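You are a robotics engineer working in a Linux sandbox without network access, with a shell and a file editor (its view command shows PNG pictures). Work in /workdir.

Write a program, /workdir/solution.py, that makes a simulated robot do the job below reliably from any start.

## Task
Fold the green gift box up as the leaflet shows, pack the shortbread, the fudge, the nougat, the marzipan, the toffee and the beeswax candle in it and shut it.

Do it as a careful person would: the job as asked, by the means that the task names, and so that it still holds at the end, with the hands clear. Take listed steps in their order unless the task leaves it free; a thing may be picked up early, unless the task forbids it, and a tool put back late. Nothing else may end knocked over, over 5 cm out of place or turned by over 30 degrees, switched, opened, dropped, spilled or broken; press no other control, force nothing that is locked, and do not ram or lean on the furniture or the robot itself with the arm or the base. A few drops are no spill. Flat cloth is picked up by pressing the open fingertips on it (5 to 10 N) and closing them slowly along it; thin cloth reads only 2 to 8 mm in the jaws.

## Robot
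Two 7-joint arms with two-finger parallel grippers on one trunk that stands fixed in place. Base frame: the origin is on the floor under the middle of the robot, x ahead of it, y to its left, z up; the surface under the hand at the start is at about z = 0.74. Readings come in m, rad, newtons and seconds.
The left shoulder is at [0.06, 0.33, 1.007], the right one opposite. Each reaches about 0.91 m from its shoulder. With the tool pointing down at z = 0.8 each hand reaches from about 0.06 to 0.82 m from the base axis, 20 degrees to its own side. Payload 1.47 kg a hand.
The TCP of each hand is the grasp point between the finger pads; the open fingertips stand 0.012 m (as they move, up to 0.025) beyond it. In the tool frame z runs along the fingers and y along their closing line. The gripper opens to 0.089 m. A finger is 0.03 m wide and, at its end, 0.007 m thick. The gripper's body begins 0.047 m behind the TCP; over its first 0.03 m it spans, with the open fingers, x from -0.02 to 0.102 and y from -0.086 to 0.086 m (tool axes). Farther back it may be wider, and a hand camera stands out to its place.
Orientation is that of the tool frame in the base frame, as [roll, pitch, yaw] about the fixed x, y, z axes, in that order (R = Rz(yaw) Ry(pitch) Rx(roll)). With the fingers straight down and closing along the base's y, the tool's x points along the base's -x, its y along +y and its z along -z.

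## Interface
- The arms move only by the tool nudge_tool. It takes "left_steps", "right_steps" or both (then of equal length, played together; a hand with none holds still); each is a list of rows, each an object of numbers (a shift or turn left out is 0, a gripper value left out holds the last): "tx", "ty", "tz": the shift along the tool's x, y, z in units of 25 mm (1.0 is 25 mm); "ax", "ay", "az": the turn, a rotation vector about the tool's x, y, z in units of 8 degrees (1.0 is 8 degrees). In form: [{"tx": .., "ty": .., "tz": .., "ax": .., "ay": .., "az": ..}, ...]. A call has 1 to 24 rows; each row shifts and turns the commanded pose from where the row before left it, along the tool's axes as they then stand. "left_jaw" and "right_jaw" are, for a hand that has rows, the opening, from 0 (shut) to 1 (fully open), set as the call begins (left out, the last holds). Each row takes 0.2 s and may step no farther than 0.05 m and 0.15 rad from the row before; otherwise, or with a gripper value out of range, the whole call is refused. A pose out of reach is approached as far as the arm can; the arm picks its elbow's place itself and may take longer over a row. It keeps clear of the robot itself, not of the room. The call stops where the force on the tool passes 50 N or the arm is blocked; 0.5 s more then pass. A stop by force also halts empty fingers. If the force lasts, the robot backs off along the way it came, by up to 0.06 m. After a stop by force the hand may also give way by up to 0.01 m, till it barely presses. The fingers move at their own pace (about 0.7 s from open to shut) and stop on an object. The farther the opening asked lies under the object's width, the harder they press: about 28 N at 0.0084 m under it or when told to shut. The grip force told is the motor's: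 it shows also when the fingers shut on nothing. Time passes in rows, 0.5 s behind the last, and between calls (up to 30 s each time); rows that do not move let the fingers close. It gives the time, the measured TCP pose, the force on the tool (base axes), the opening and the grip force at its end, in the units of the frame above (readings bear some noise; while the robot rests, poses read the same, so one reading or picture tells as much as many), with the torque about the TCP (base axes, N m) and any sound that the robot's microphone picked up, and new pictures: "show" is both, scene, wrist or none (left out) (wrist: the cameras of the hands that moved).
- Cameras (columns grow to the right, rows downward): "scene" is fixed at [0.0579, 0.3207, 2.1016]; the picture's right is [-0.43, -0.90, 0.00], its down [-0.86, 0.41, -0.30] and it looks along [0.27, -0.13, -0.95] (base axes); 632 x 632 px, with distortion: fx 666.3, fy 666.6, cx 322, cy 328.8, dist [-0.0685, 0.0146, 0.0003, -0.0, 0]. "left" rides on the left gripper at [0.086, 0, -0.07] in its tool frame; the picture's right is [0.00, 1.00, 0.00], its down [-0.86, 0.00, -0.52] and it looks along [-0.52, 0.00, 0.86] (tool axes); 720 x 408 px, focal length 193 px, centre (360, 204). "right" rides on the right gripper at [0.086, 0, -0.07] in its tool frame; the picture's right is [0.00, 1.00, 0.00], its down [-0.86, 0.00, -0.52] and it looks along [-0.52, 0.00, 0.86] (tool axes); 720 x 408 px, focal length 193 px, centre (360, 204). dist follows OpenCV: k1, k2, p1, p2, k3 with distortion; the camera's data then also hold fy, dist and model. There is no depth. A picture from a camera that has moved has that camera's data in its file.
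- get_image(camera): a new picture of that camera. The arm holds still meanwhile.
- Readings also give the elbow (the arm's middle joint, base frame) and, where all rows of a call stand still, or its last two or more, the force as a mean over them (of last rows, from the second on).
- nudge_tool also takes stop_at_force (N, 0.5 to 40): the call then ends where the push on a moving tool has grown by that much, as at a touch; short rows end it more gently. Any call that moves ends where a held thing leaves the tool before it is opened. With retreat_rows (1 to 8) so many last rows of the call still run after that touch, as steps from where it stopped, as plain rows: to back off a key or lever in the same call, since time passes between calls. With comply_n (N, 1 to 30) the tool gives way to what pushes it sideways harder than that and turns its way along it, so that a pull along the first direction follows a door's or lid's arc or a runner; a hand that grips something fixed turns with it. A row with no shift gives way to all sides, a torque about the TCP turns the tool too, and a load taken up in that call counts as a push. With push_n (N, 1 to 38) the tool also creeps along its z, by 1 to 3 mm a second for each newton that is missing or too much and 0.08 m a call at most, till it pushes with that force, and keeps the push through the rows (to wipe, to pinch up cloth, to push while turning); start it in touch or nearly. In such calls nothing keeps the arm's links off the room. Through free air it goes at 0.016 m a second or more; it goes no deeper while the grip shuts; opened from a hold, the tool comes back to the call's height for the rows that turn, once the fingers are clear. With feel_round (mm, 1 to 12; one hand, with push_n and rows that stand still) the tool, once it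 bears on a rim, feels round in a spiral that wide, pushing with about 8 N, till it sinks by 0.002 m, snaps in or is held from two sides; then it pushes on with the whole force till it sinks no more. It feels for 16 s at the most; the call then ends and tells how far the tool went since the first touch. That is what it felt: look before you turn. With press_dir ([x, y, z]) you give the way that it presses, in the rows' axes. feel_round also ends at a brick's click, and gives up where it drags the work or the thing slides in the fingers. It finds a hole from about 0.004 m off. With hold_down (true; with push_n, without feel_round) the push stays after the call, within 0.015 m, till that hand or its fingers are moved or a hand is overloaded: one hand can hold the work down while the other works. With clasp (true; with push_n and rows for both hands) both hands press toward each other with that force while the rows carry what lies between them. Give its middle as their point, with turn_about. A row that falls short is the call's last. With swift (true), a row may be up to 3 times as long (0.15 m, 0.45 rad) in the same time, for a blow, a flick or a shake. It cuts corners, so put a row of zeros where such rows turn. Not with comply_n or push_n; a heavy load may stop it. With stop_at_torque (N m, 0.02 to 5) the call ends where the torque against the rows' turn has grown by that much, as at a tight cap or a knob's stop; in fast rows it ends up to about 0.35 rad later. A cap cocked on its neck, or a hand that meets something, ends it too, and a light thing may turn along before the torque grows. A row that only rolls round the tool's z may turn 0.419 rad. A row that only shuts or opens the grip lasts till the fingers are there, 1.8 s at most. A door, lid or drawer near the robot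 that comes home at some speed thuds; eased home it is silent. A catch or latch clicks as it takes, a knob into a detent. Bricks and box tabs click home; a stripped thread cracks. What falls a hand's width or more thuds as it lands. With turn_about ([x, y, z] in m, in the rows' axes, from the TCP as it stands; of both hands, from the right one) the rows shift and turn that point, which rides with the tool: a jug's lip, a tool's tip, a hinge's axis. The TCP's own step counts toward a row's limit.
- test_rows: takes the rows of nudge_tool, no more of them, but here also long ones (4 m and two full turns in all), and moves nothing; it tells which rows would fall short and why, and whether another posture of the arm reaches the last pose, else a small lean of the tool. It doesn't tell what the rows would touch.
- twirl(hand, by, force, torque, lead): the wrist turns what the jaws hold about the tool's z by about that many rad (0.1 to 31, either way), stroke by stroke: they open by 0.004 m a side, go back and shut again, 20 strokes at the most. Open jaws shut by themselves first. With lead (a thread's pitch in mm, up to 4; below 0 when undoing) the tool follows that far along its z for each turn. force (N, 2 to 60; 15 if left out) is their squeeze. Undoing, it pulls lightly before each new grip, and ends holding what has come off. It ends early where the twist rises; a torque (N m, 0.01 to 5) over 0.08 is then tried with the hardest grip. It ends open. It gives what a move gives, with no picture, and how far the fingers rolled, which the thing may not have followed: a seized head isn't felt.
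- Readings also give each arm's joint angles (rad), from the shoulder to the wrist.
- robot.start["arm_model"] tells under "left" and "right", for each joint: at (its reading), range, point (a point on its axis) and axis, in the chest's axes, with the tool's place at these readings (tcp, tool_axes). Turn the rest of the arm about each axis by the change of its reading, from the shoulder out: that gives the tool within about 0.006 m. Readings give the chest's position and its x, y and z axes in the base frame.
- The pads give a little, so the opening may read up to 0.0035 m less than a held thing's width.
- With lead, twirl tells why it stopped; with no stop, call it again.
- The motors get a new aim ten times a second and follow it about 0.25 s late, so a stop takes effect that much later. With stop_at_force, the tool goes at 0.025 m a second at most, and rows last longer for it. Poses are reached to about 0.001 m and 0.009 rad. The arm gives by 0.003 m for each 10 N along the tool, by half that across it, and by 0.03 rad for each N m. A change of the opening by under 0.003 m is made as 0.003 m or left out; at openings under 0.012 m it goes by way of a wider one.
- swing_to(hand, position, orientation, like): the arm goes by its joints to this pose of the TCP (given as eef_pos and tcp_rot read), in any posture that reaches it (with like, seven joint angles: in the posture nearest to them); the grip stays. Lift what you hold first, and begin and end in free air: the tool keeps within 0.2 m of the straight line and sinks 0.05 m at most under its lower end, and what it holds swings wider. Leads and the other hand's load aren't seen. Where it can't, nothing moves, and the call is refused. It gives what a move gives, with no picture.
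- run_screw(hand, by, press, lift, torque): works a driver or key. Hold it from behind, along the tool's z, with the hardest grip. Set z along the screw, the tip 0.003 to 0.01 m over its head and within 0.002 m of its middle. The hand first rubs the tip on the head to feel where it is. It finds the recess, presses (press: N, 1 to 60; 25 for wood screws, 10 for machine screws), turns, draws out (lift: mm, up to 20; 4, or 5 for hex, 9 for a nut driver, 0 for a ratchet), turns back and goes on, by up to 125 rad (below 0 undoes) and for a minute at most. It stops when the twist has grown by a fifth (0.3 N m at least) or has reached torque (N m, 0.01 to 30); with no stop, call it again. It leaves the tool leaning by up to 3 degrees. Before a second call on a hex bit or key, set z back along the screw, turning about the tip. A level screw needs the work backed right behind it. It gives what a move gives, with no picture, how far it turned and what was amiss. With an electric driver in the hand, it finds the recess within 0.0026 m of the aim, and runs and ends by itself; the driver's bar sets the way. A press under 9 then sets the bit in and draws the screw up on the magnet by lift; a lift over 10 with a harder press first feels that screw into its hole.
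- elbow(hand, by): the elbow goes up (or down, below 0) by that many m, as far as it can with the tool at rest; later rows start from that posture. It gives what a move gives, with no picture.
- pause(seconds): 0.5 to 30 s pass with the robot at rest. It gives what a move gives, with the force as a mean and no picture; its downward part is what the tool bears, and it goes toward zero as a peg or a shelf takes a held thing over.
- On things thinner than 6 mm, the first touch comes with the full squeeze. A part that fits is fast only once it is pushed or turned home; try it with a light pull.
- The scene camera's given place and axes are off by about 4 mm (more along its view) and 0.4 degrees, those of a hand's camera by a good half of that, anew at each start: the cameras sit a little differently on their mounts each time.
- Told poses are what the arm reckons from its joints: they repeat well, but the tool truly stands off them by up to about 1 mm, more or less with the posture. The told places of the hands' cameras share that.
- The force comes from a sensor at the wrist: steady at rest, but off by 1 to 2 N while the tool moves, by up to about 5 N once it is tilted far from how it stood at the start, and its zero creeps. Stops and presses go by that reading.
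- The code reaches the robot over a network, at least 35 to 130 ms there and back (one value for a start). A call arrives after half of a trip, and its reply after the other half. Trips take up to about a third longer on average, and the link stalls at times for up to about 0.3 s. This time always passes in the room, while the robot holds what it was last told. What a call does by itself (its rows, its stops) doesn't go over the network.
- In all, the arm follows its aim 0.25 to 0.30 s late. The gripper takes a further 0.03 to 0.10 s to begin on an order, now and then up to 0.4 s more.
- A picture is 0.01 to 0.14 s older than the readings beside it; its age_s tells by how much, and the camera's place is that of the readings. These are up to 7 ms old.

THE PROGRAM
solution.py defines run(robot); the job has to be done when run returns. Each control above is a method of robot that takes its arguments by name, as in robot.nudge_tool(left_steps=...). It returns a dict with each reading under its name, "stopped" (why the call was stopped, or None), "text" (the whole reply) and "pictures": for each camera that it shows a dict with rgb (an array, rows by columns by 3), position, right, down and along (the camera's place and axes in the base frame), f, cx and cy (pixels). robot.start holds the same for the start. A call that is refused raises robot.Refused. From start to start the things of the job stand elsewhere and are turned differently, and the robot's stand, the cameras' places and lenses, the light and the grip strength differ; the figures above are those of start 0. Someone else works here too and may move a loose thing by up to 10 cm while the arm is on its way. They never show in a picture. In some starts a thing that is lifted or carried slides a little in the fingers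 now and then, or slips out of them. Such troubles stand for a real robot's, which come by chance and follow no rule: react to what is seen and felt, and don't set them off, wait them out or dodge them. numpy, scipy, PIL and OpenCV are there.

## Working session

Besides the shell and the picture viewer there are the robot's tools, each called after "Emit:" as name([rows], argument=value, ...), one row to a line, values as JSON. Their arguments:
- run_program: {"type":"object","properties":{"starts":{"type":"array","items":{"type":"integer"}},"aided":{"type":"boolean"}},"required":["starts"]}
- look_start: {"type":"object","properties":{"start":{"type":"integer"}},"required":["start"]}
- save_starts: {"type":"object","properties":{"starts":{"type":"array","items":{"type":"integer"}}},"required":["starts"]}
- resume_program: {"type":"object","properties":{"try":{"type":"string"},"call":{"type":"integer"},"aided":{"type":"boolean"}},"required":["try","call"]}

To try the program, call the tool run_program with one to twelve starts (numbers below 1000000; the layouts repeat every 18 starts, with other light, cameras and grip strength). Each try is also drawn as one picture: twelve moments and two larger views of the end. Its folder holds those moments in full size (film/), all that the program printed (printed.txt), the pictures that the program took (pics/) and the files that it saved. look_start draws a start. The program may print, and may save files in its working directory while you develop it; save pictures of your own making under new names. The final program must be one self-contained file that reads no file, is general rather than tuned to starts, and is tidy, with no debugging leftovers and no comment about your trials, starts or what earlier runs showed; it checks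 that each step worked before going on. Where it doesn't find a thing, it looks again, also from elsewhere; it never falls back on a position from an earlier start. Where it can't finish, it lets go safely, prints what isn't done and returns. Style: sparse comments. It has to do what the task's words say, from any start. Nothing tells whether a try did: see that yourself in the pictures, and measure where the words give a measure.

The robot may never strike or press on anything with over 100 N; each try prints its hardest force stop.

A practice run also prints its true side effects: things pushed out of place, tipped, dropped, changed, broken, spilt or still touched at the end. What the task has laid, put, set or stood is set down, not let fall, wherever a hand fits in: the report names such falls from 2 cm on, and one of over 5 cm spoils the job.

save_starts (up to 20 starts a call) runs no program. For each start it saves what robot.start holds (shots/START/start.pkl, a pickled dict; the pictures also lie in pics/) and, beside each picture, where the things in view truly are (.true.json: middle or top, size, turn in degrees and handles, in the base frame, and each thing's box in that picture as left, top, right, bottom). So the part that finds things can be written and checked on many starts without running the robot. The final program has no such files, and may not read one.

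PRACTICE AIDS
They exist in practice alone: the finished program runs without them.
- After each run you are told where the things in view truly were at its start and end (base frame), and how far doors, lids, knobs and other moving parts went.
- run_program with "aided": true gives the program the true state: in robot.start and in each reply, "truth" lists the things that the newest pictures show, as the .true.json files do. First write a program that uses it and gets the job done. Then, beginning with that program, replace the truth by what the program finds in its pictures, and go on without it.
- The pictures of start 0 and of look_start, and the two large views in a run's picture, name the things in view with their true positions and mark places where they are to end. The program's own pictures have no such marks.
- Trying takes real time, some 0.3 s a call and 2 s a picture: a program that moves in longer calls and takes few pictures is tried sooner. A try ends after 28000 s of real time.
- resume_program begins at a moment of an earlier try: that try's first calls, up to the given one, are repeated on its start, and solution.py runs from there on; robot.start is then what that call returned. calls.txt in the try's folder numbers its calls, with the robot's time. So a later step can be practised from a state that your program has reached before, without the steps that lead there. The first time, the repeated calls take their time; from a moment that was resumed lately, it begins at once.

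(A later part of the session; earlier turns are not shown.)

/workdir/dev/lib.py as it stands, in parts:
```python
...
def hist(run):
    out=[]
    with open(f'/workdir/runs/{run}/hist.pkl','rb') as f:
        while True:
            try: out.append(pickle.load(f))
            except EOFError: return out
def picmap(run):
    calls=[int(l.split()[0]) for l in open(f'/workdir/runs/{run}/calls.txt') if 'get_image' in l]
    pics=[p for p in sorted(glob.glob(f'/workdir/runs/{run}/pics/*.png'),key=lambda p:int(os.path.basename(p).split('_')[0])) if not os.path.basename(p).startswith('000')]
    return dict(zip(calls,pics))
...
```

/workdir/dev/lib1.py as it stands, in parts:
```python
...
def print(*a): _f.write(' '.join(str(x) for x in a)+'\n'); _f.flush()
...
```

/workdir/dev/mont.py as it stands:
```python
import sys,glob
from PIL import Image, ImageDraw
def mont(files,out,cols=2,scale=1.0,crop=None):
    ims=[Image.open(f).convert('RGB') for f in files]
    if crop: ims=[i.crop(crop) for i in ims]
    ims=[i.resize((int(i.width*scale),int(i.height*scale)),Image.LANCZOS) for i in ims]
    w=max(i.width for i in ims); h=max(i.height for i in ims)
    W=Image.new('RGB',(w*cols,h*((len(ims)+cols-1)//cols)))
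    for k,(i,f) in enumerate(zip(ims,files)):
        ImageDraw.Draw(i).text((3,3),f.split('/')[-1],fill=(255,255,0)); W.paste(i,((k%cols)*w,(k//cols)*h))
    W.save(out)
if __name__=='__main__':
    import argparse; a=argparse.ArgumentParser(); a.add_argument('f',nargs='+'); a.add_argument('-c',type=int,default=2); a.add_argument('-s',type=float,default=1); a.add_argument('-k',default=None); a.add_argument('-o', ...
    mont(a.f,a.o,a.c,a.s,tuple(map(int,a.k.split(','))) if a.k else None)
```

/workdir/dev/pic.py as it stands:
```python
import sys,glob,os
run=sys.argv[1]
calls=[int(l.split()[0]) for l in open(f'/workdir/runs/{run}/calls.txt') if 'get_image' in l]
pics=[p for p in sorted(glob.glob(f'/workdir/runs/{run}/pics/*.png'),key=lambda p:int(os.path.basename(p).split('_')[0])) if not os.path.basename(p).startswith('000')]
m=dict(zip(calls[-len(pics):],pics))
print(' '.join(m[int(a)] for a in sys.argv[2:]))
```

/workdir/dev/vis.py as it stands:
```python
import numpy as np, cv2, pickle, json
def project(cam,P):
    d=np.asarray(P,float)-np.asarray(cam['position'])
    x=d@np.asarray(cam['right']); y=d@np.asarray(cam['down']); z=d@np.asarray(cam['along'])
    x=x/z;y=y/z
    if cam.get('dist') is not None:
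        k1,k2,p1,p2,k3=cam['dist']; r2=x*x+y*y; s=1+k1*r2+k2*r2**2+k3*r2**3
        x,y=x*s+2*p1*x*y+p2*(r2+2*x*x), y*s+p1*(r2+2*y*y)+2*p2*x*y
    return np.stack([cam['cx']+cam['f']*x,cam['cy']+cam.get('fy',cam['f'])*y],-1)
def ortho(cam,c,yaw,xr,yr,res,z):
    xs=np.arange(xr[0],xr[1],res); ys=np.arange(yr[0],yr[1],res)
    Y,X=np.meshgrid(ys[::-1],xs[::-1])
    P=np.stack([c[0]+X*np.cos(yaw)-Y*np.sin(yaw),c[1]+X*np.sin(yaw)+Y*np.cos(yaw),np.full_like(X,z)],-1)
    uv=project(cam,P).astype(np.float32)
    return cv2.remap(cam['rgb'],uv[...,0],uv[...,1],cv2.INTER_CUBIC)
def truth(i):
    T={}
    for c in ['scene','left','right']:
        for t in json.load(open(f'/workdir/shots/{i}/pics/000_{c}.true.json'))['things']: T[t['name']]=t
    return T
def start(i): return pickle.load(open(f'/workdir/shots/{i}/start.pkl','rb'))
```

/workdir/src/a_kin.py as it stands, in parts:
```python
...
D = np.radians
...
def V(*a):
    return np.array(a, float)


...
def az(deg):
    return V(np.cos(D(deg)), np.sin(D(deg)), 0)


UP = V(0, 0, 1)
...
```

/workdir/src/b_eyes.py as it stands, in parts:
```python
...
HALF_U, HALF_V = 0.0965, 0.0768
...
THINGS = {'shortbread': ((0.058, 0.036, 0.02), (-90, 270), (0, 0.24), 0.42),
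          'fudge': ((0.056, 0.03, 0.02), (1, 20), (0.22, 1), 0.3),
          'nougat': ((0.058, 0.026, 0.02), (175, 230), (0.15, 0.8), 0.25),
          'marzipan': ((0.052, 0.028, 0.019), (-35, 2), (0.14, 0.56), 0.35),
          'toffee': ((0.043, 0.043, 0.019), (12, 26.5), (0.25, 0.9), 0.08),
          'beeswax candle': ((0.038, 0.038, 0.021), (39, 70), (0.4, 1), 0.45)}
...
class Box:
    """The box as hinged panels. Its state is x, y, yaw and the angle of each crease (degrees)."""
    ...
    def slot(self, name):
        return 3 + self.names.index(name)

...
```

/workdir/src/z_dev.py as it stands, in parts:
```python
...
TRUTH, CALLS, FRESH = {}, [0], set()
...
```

```bash
cd /workdir; python - <<'EOF'
import sys; sys.path.insert(0,'/workdir/dev')
from lib import *
H=hist('038_start3')
for r in [r for r in H if r[0]=='call'][-5:]: print(r[1],r[2],r[4]['left_eef_pos'],r[4]['right_eef_pos'],r[4]['left_ft_force'],r[4]['right_ft_force'],r[4]['right_gripper_width'],r[4]['right_joint angles'])
j=[r for r in H if r[0]=='job'][-1]; print(j[-1]); print(j[4][::6].T)
H=hist('038_start8')
for r in H:
    if r[0]=='call' and 113<=r[1]<=117: print(r[1],r[2],r[4]['left_eef_pos'],r[4]['left_ft_force'],r[4]['right_eef_pos'],r[4]['right_ft_force'],r[4]['left_joint angles'],r[4]['right_joint angles'])
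EOF
cat runs/038_start3/printed.txt | tail -20; python dev/mont.py runs/038_start3/film/11_557s.png runs/038_start8/film/09*.png -c 2
```

```text
364 nudge_tool [0.4231, 0.3648, 0.8326] [0.5119, 0.0469, 0.8509] [0.1, -0.2, -0.2] [-0.4, -0.5, 0.5] 0.0454 [0.894, 0.525, -0.237, 1.684, 0.148, 0.948, 2.056]
366 nudge_tool [0.4232, 0.3648, 0.8326] [0.5124, 0.0465, 0.8806] [0.1, -0.3, 0.0] [-0.4, -0.1, 0.7] 0.0454 [0.895, 0.489, -0.243, 1.653, 0.134, 1.016, 2.063]
367 nudge_tool [0.4232, 0.3647, 0.8326] [0.4549, -0.2687, 0.9602] [-0.3, -0.4, 0.1] [-0.6, -0.4, 0.2] 0.0883 [0.691, -0.257, -0.501, 2.297, -0.141, 1.073, 1.84]
369 nudge_tool [0.4231, 0.3649, 0.8326] [0.4553, -0.0482, 0.9599] [-0.1, -0.1, 0.1] [-0.5, -0.2, 0.5] 0.0883 [0.85, 0.061, -0.234, 1.993, 0.012, 1.089, 2.178]
371 nudge_tool [0.4233, 0.3648, 0.8326] [0.5304, -0.1518, 0.9615] [0.0, -0.2, -0.1] [-0.5, -0.3, 0.5] 0.0883 [0.688, 0.119, -0.339, 1.925, 0.042, 1.101, 1.897]
[ 0.455  0.072  6.279  0.    85.768 87.719 91.3   13.161  0.    49.859 88.786 89.6   80.131 97.406 91.096 89.6   85.321 94.5  ]
[[ 0.66   0.556  0.552  0.556  0.56   0.568  0.572  0.608  0.616  0.62   0.624  0.632]
 [-0.446 -0.374 -0.302 -0.23  -0.158 -0.086 -0.014  0.058  0.13   0.202  0.274  0.346]]
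113 nudge_tool [0.4368, 0.1586, 0.7705] [1.0, 0.7, 31.4] [0.4751, -0.041, 0.7695] [0.1, 0.0, -0.1] [0.307, 0.176, 0.047, 2.529, 1.096, 0.421, 1.091] [0.251, 0.44, 0.337, 2.133, -0.124, 0.562, 0.482]
114 nudge_tool [0.4368, 0.1586, 0.7705] [1.3, 0.8, 31.3] [0.4743, -0.0356, 0.7651] [0.7, -2.5, 2.6] [0.307, 0.176, 0.047, 2.529, 1.096, 0.421, 1.089] [0.264, 0.456, 0.335, 2.124, -0.131, 0.555, 0.489]
115 nudge_tool [0.4368, 0.1587, 0.7705] [0.9, 1.2, 31.5] [0.4742, -0.0336, 0.764] [2.0, -12.3, 1.6] [0.307, 0.176, 0.047, 2.531, 1.096, 0.421, 1.091] [0.288, 0.463, 0.318, 2.108, -0.147, 0.571, 0.522]
116 nudge_tool [0.4363, 0.1597, 0.7711] [-0.3, 1.1, 2.5] [0.4732, -0.0283, 0.783] [0.6, 0.4, 0.3] [0.309, 0.171, 0.045, 2.534, 1.082, 0.421, 1.105] [0.286, 0.426, 0.333, 2.098, -0.129, 0.621, 0.525]
117 nudge_tool [0.4364, 0.1596, 0.7711] [0.6, 0.6, 1.7] [0.4742, -0.0399, 0.8263] [0.0, 0.0, -0.2] [0.309, 0.171, 0.045, 2.532, 1.084, 0.421, 1.101] [0.227, 0.311, 0.372, 2.117, -0.058, 0.7, 0.443]
Not finished: the right hand was stopped on its way.
```

View /workdir/pics/m.png

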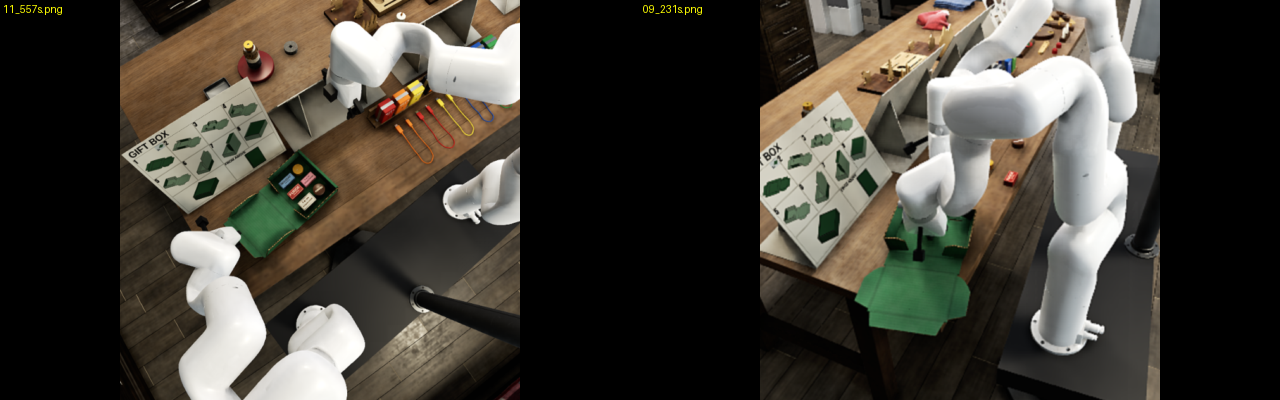

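```bash
cd /workdir; python dev/mont.py $(for i in $(seq 0 17); do echo shots/$i/pics/*scene.png; done) -c 6 -s 0.75 -k 130,60,580,480; python - <<'EOF'
import sys; sys.path.insert(0,'/workdir/dev')
from lib import *
import json
for i in range(18):
    T=truth(i); print(i,[(n,np.round(t.get('centre',[0]),2).tolist(),t.get('size'),t.get('yaw')) for n,t in T.items() if n not in THINGS and 'gift box' not in n])
EOF
```

```text
0 [('orange flat plug', [0.54, -0.22, 0.74], [0.017, 0.011, 0.048], -84.0), ('orange charging lead', [0.45, -0.25, 0.74], None, None), ('orange round plug', [0.55, -0.26, 0.75], [0.013, 0.012, 0.048], -84.0), ('red flat plug', [0.55, -0.32, 0.74], [0.017, 0.011, 0.048], -84.0)]
1 [('orange flat plug', [0.54, -0.36, 0.74], [0.017, 0.011, 0.048], -86.0), ('orange charging lead', [0.44, -0.39, 0.74], None, None), ('orange round plug', [0.54, -0.4, 0.75], [0.013, 0.012, 0.048], -86.0)]
2 [('orange flat plug', [0.44, -0.22, 0.74], [0.017, 0.011, 0.048], -90.0), ('orange round plug', [0.44, -0.27, 0.75], [0.013, 0.012, 0.048], -90.0), ('orange charging lead', [0.34, -0.25, 0.74], None, None)]
3 [('orange flat plug', [0.4, -0.34, 0.74], [0.017, 0.011, 0.048], -95.0), ('brushroll leaflet', [0.65, -0.2, 0.87], [0.42, 0.193, 0.265], 85.0), ('orange round plug', [0.4, -0.39, 0.75], [0.013, 0.012, 0.048], -95.0), ('orange charging lead', [0.3, -0.36, 0.74], None, None)]
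4 [('brushroll leaflet', [0.64, -0.11, 0.87], [0.42, 0.193, 0.265], 87.0), ('orange flat plug', [0.4, -0.26, 0.74], [0.017, 0.011, 0.048], -93.0)]
5 [('orange charging lead', [0.52, -0.26, 0.74], None, None), ('orange flat plug', [0.62, -0.24, 0.74], [0.017, 0.011, 0.048], -92.0), ('orange round plug', [0.62, -0.28, 0.75], [0.013, 0.012, 0.048], -92.0), ('red flat plug', [0.62, -0.34, 0.74], [0.017, 0.011, 0.048], -92.0), ('red charging lead', [0.52, -0.36, 0.74], None, None)]
6 [('brushroll leaflet', [0.72, -0.12, 0.87], [0.42, 0.193, 0.265], 85.0), ('orange flat plug', [0.47, -0.26, 0.74], [0.017, 0.011, 0.048], -95.0), ('orange round plug', [0.47, -0.31, 0.75], [0.013, 0.012, 0.048], -95.0), ('red flat plug', [0.46, -0.36, 0.74], [0.017, 0.011, 0.048], -95.0), ('orange charging lead', [0.37, -0.28, 0.74], None, None)]
7 [('orange flat plug', [0.46, -0.29, 0.74], [0.017, 0.011, 0.048], -86.0), ('orange charging lead', [0.36, -0.32, 0.74], None, None)]
8 [('orange flat plug', [0.46, -0.44, 0.74], [0.017, 0.011, 0.048], -94.0), ('orange charging lead', [0.36, -0.46, 0.74], None, None), ('orange round plug', [0.46, -0.49, 0.75], [0.013, 0.012, 0.048], -94.0), ('red flat plug', [0.46, -0.54, 0.74], [0.017, 0.011, 0.048], -94.0)]
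9 [('orange charging lead', [0.49, -0.31, 0.74], None, None), ('orange flat plug', [0.59, -0.29, 0.74], [0.017, 0.011, 0.048], -91.0), ('orange round plug', [0.59, -0.34, 0.75], [0.013, 0.012, 0.048], -91.0), ('red charging lead', [0.49, -0.41, 0.74], None, None)]
10 [('orange flat plug', [0.41, -0.35, 0.74], [0.017, 0.011, 0.048], -91.0)]
11 [('orange flat plug', [0.56, -0.32, 0.74], [0.017, 0.011, 0.048], -95.0), ('orange charging lead', [0.46, -0.33, 0.74], None, None), ('orange round plug', [0.56, -0.36, 0.75], [0.013, 0.012, 0.048], -95.0)]
12 [('orange charging lead', [0.5, -0.34, 0.74], None, None), ('orange flat plug', [0.6, -0.3, 0.74], [0.017, 0.011, 0.048], -85.0), ('orange round plug', [0.6, -0.35, 0.75], [0.013, 0.012, 0.048], -85.0)]
13 [('orange flat plug', [0.52, -0.28, 0.74], [0.017, 0.011, 0.048], -85.0), ('orange round plug', [0.52, -0.33, 0.75], [0.013, 0.012, 0.048], -85.0), ('orange charging lead', [0.42, -0.31, 0.74], None, None), ('red flat plug', [0.52, -0.38, 0.74], [0.017, 0.011, 0.048], -85.0), ('red charging lead', [0.43, -0.41, 0.74], None, None)]
14 [('orange flat plug', [0.49, -0.28, 0.74], [0.017, 0.011, 0.048], -91.0), ('orange charging lead', [0.39, -0.3, 0.74], None, None), ('orange round plug', [0.49, -0.32, 0.75], [0.013, 0.012, 0.048], -91.0)]
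15 [('orange flat plug', [0.45, -0.4, 0.74], [0.017, 0.011, 0.048], -94.0), ('orange round plug', [0.44, -0.45, 0.75], [0.013, 0.012, 0.048], -94.0), ('orange charging lead', [0.35, -0.42, 0.74], None, None)]
16 [('orange flat plug', [0.51, -0.28, 0.74], [0.017, 0.011, 0.048], -96.0), ('orange round plug', [0.51, -0.33, 0.75], [0.013, 0.012, 0.048], -96.0), ('orange charging lead', [0.41, -0.29, 0.74], None, None)]
17 [('orange flat plug', [0.43, -0.29, 0.74], [0.017, 0.011, 0.048], -89.0)]
```

View /workdir/pics/m.png

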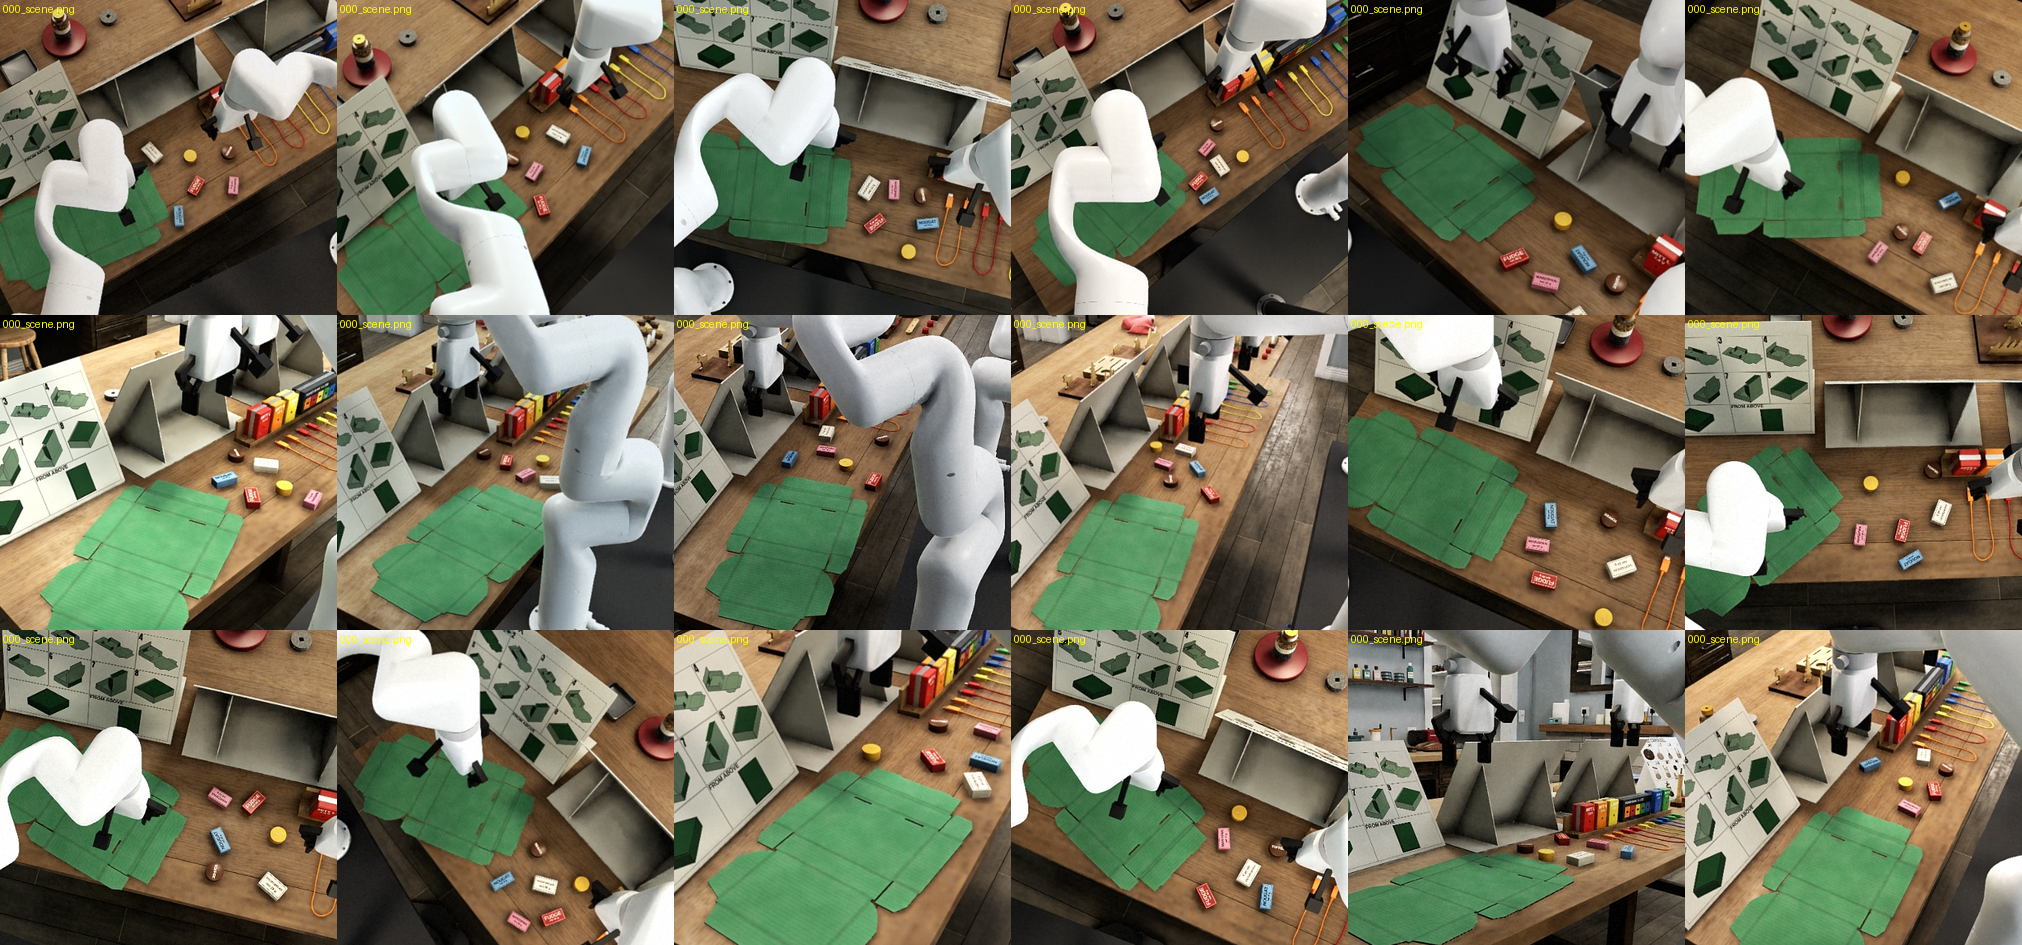

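```bash
cd /workdir; python - <<'EOF'
import sys; sys.path.insert(0,'/workdir/dev')
from lib import *
ims=[]
for i in (6,3):
    st=start(i); t=truth(i)['brushroll leaflet']; print(t)
    p=st['pictures']['scene']; A=np.array([p['right'],p['down'],p['along']]); K=np.array([[p['f'],0,p['cx']],[0,p['fy'],p['cy']],[0,0,1]])
    S=4; im=cv2.resize(np.uint8(p['rgb']),None,fx=S,fy=S,interpolation=cv2.INTER_CUBIC)
    def pr(P): return cv2.projectPoints((np.array(P)-p['position'])@A.T,np.zeros(3),np.zeros(3),K,np.array(p['dist']))[0][:,0]*S
    c=V(*t['centre'][:2],.74); e=az(t['yaw']); n=az(t['yaw']-90)
    al=[]
    for d,z,col in ((0,0,(255,0,0)),(0.04,0.265,(255,0,0)),(0.06,0.265,(0,255,0)),(0.08,0.265,(0,0,255)),(0.10,0.265,(255,255,0))):
        q=pr([c+n*(d-0.0965)+e*s+z*UP for s in(-.21,.21)]); cv2.line(im,tuple(q[0].astype(int)),tuple(q[1].astype(int)),col,1); al+=list(q)
    m=np.mean(al,0).astype(int); ims.append(cv2.getRectSubPix(im,(900,800),(float(m[0]),float(m[1]+130))))
Image.fromarray(np.hstack(ims)).save('pics/m.png')
EOF
```

```text
{'name': 'brushroll leaflet', 'centre': [0.722, -0.121, 0.873], 'size': [0.42, 0.193, 0.265], 'yaw': 85.0, 'tilt': 0, 'foot_top_z': [0.74, 1.005], 'box': [244, 182, 720, 408]}
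{'name': 'brushroll leaflet', 'centre': [0.652, -0.2, 0.873], 'size': [0.42, 0.193, 0.265], 'yaw': 85.0, 'tilt': 0, 'foot_top_z': [0.74, 1.005], 'box': [247, 201, 480, 363]}
```

View /workdir/pics/m.png

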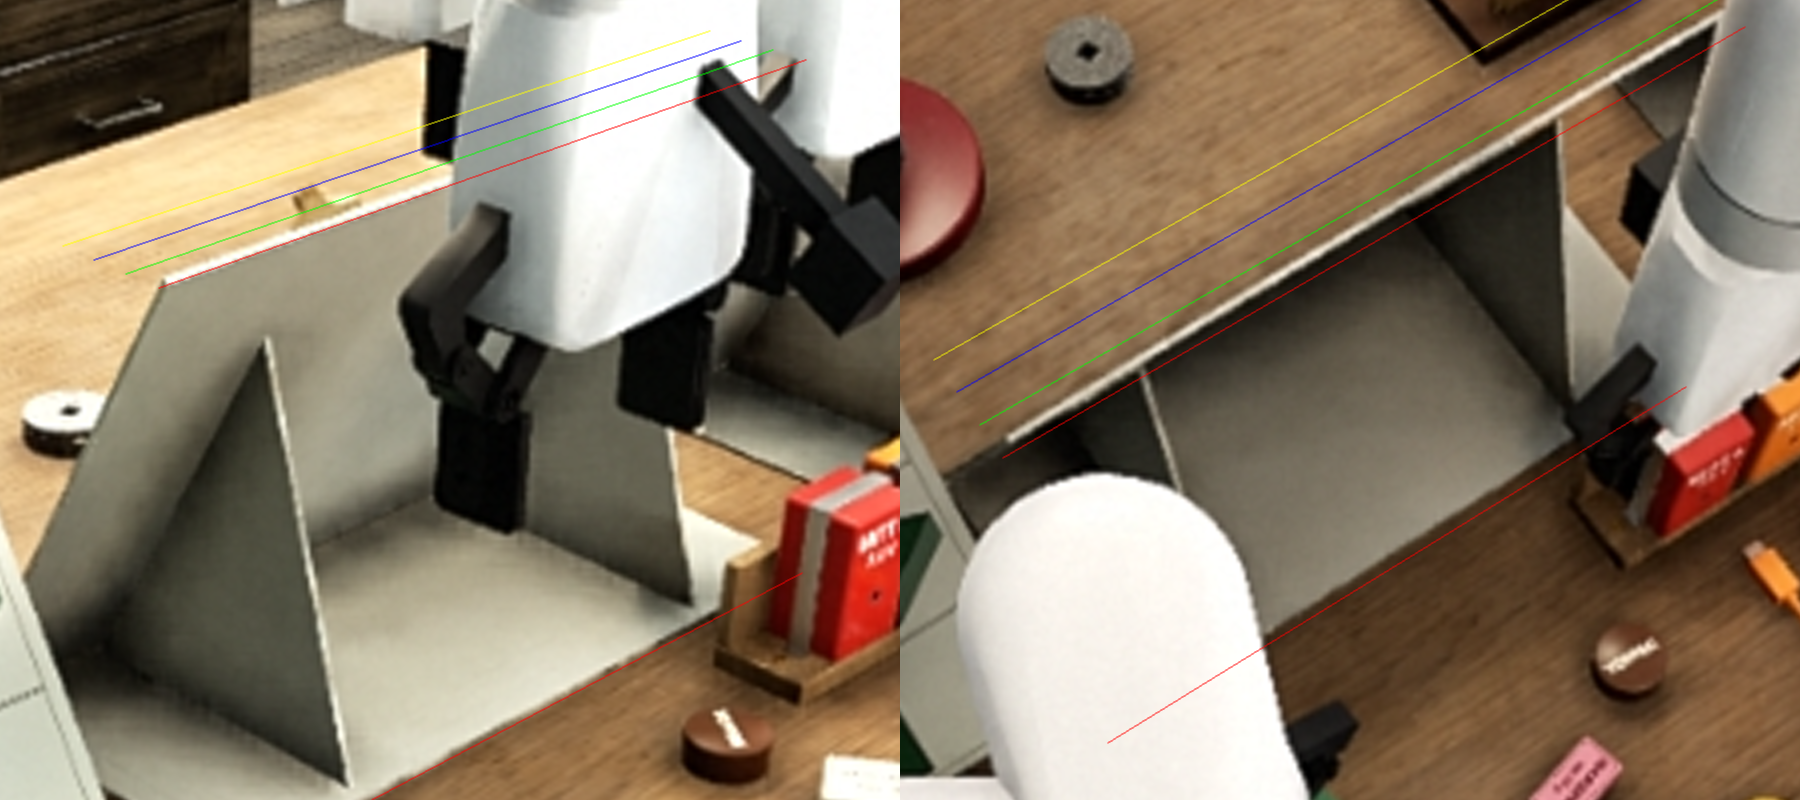

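```bash
cd /workdir; awk '/STEP creasing the inner wall/{p=1} p' runs/038_start8/log.txt | cut -c1-180 | sed -n 12,48p; grep -h "stopped:" runs/038_start*/log.txt | cut -c1-90 | sort | uniq -c | sort -rn | head -20
```

```text
#124 in t=214.0 r p=[  -0.2 -175.4    3.5] F=[-0.4 -0.9  2.2]  
#125 in t=215.2 r p=[  -0.4 -162.5    3.8] F=[-0.4 -1.3  2.8]  
#126 a42 t=216.8 r p=[  -2.3 -133.5   20.4] F=[-0.3  0.4 -0.1]  
#129 over t=223.2 r p=[  -0.1 -108.1   20.7] F=[-0.   0.9  0.2]  
#133 see ('inner wall',) t=226.6 agree=[43. 59.] d=[-18.1  38.6   6.3] err [-11.    8.1   6.6] fw=1(+5)? wt=1(+5) iw=1(+44) ns=73 nfe=80(-5)? nbe=80 fs=78 ffe=80 fbe=86
   VISION OVERRULED
arrange right score 1.00 cost 0.00 0.00 moves 1 hold (0, 0.05, 0.003) 90.0 [-25.   0.   0.]
#136 see () t=229.0 agree=[112.  14.] d=[ 1.2 -0.1  0. ] err [ 1.2 -0.1  0. ] fw=0 wt=1 iw=1 ns=73 nfe=80? nbe=80 fs=78 ffe=80? fbe=86
#136 hold t=229.0 l p=[-1.2 20.3  2.7] F=[-0.9 -0.3  2.5]  fbe=86 fs=78 iw=1 nbe=80 ns=73 wt=1
#137 hold t=230.6 l p=[-1.3 20.4  2.1] F=[-1.1 -0.  32.4]  
#139 in t=233.2 r p=[   0.2 -176.1    0.9] F=[ 0.3 -2.6  3.6]  
#140 in t=234.9 r p=[   0.3 -174.6    0.2] F=[ -1.8 -12.6   3.9]  
#141 a42 t=236.5 r p=[   0.3 -163.2   28.9] F=[  0.2 -13.3   4.6]  
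#142 a72 t=237.7 r p=[  -3.  -136.1   38.7] F=[ 0.2 -4.   2.5]  
#145 over t=243.8 r p=[   0.7 -111.1   21.9] F=[ 0.3 -5.   2.7]  
#149 see ('inner wall',) t=247.3 agree=[151.  27.] d=[ 0.5  1.7 -0.1] err [ 1.8 -0.5 -0. ] fw=1(-4) wt=62(-59) iw=4(+162) ns=73 nfe=80? nbe=80(-4) fs=78 ffe=80? fbe=86
arrange right score 1.00 cost 0.00 0.00 moves 1 hold (0, 0.05, 0.003) 90.0 [-25.   0.   0.]
#152 see () t=249.2 agree=[106.  11.] d=[-0.9  1.1 -0.1] err [ 0.8  0.7 -0.1] fw=1 wt=62 iw=4 ns=73 nfe=80? nbe=80 fs=78 ffe=80? fbe=86
#152 hold t=249.2 l p=[-1.4 19.3  2.1] F=[-2.2  3.  34. ]  fbe=86 fs=78 fw=1 iw=4 nbe=80 ns=73 wt=62
#154 in t=252.0 r p=[   0.9 -176.3    0.9] F=[-0.7 -2.2  4.1]  
#155 in t=253.2 r p=[  -0.2 -163.2    1.2] F=[ 0.9 -1.4  2.3]  
#156 a42 t=254.8 r p=[  -2.4 -126.7   19.3] F=[ 1.7 -2.3 -0.4]  
#159 in t=259.6 r p=[   1.  -174.7    3.6] F=[-0.2 -1.8  3.5]  
#160 in t=260.7 r p=[   1.8 -163.3    3.4] F=[ 0.4 -2.3  4.1]  
#161 a42 t=262.6 r p=[  -0.8 -127.5   18.3] F=[-0.5 -1.8  0.1]  
#164 in t=267.4 r p=[   0.7 -174.9    3.6] F=[-0.  -2.   3.7]  
#165 in t=268.5 r p=[   0.6 -161.5    3.6] F=[-0.7 -2.7  4.4]  
#166 a42 t=270.1 r p=[  -2.3 -127.8   18.1] F=[ 0.3 -0.7  0. ]  
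#169 over t=276.7 r p=[   1.  -109.1   22.9] F=[ 0.1 -3.7  1.7]  
#173 see ('inner wall',) t=280.1 agree=[111.  23.] d=[0.8 0.8 0.2] err [1.6 1.5 0.1] fw=1(+4) wt=69(-62) iw=4(+62) ns=73 nfe=80? nbe=80 fs=78 ffe=80? fbe=86
arrange right score 1.00 cost 0.00 0.00 moves 1 hold (0, 0.05, 0.003) 90.0 [-25.   0.   0.]
#176 see () t=282.1 agree=[83. 15.] d=[-0.4 -1.8  0.4] err [ 1.3 -0.3  0.4] fw=1 wt=69 iw=4 ns=73 nfe=80? nbe=80 fs=78 ffe=80? fbe=86
#176 hold t=282.1 l p=[-1.3 20.2  2.1] F=[-2.2  2.8 34.2]  fbe=86 fs=78 fw=1 iw=4 nbe=80 ns=73 wt=69
#178 in t=284.9 r p=[   1.3 -177.6    0.9] F=[-0.1 -3.   4.3]  
#179 in t=286.1 r p=[   0.9 -163.8    0.9] F=[-0.4 -2.7  2.7]  
#180 a42 t=287.6 r p=[  -1.2 -126.7   20. ] F=[ 0.5 -2.5  0.3]  
#183 in t=292.2 r p=[   1.6 -176.     3.5] F=[ 0.3 -2.8  3.3]  
      2    stopped: stopped in row 5 (left hand): the force on the tool passed its limit at 50 N (
      1    stopped: stopped in row 9 (right hand): the held thing left the tool; the commanded pos
      1    stopped: stopped in row 7 (right hand): the force on the tool passed its limit at 50 N 
      1    stopped: stopped in row 3 (right hand): the held thing left the tool; the commanded pos
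      1    stopped: stopped in row 2 (right hand): the held thing left the tool; the commanded pos
      1    stopped: stopped in row 15 (right hand): the force on the tool passed its limit at 58 N
      1    stopped: stopped in row 12 (right hand): the held thing left the tool; the commanded po
      1    stopped: stopped in row 10 (left hand): the force on the tool passed its limit at 50 N 
```

```bash
cd /workdir; cat > dev/data.py <<'EOF'
from lib import *
def true_state(box,prior,TRUTH,FRESH):
    x=prior.copy(); b=TRUTH['green gift box']
    for n in box.names:
        if n in FRESH and (prior[box.slot(n)] or abs(TRUTH[n]['now'])>3): x[box.slot(n)]=TRUTH[n]['now']
    x[:3]=*b['centre'][:2],b['yaw']
    if b['tilt']>5:
        x[:2]-=HALF_V*(1-np.cos(D(b['tilt'])))*az(b['yaw']+90)[:2]; x[box.slot('base')]=b['tilt']; x[box.slot('back wall')]=0
    return x
def records(runs,kinds=('see',)):
    box=Box()
    for run in runs:
        pm=picmap(run)
        for r in hist(run):
            if r[0] in kinds and r[5]: yield run,r,pm,true_state(box,r[4],r[5],r[6])
EOF
python dev/mont.py $(python dev/pic.py 038_start13 222 221 244 263 262 271 122 66) -c 3 -s 0.9
```

```text
(no output)
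```

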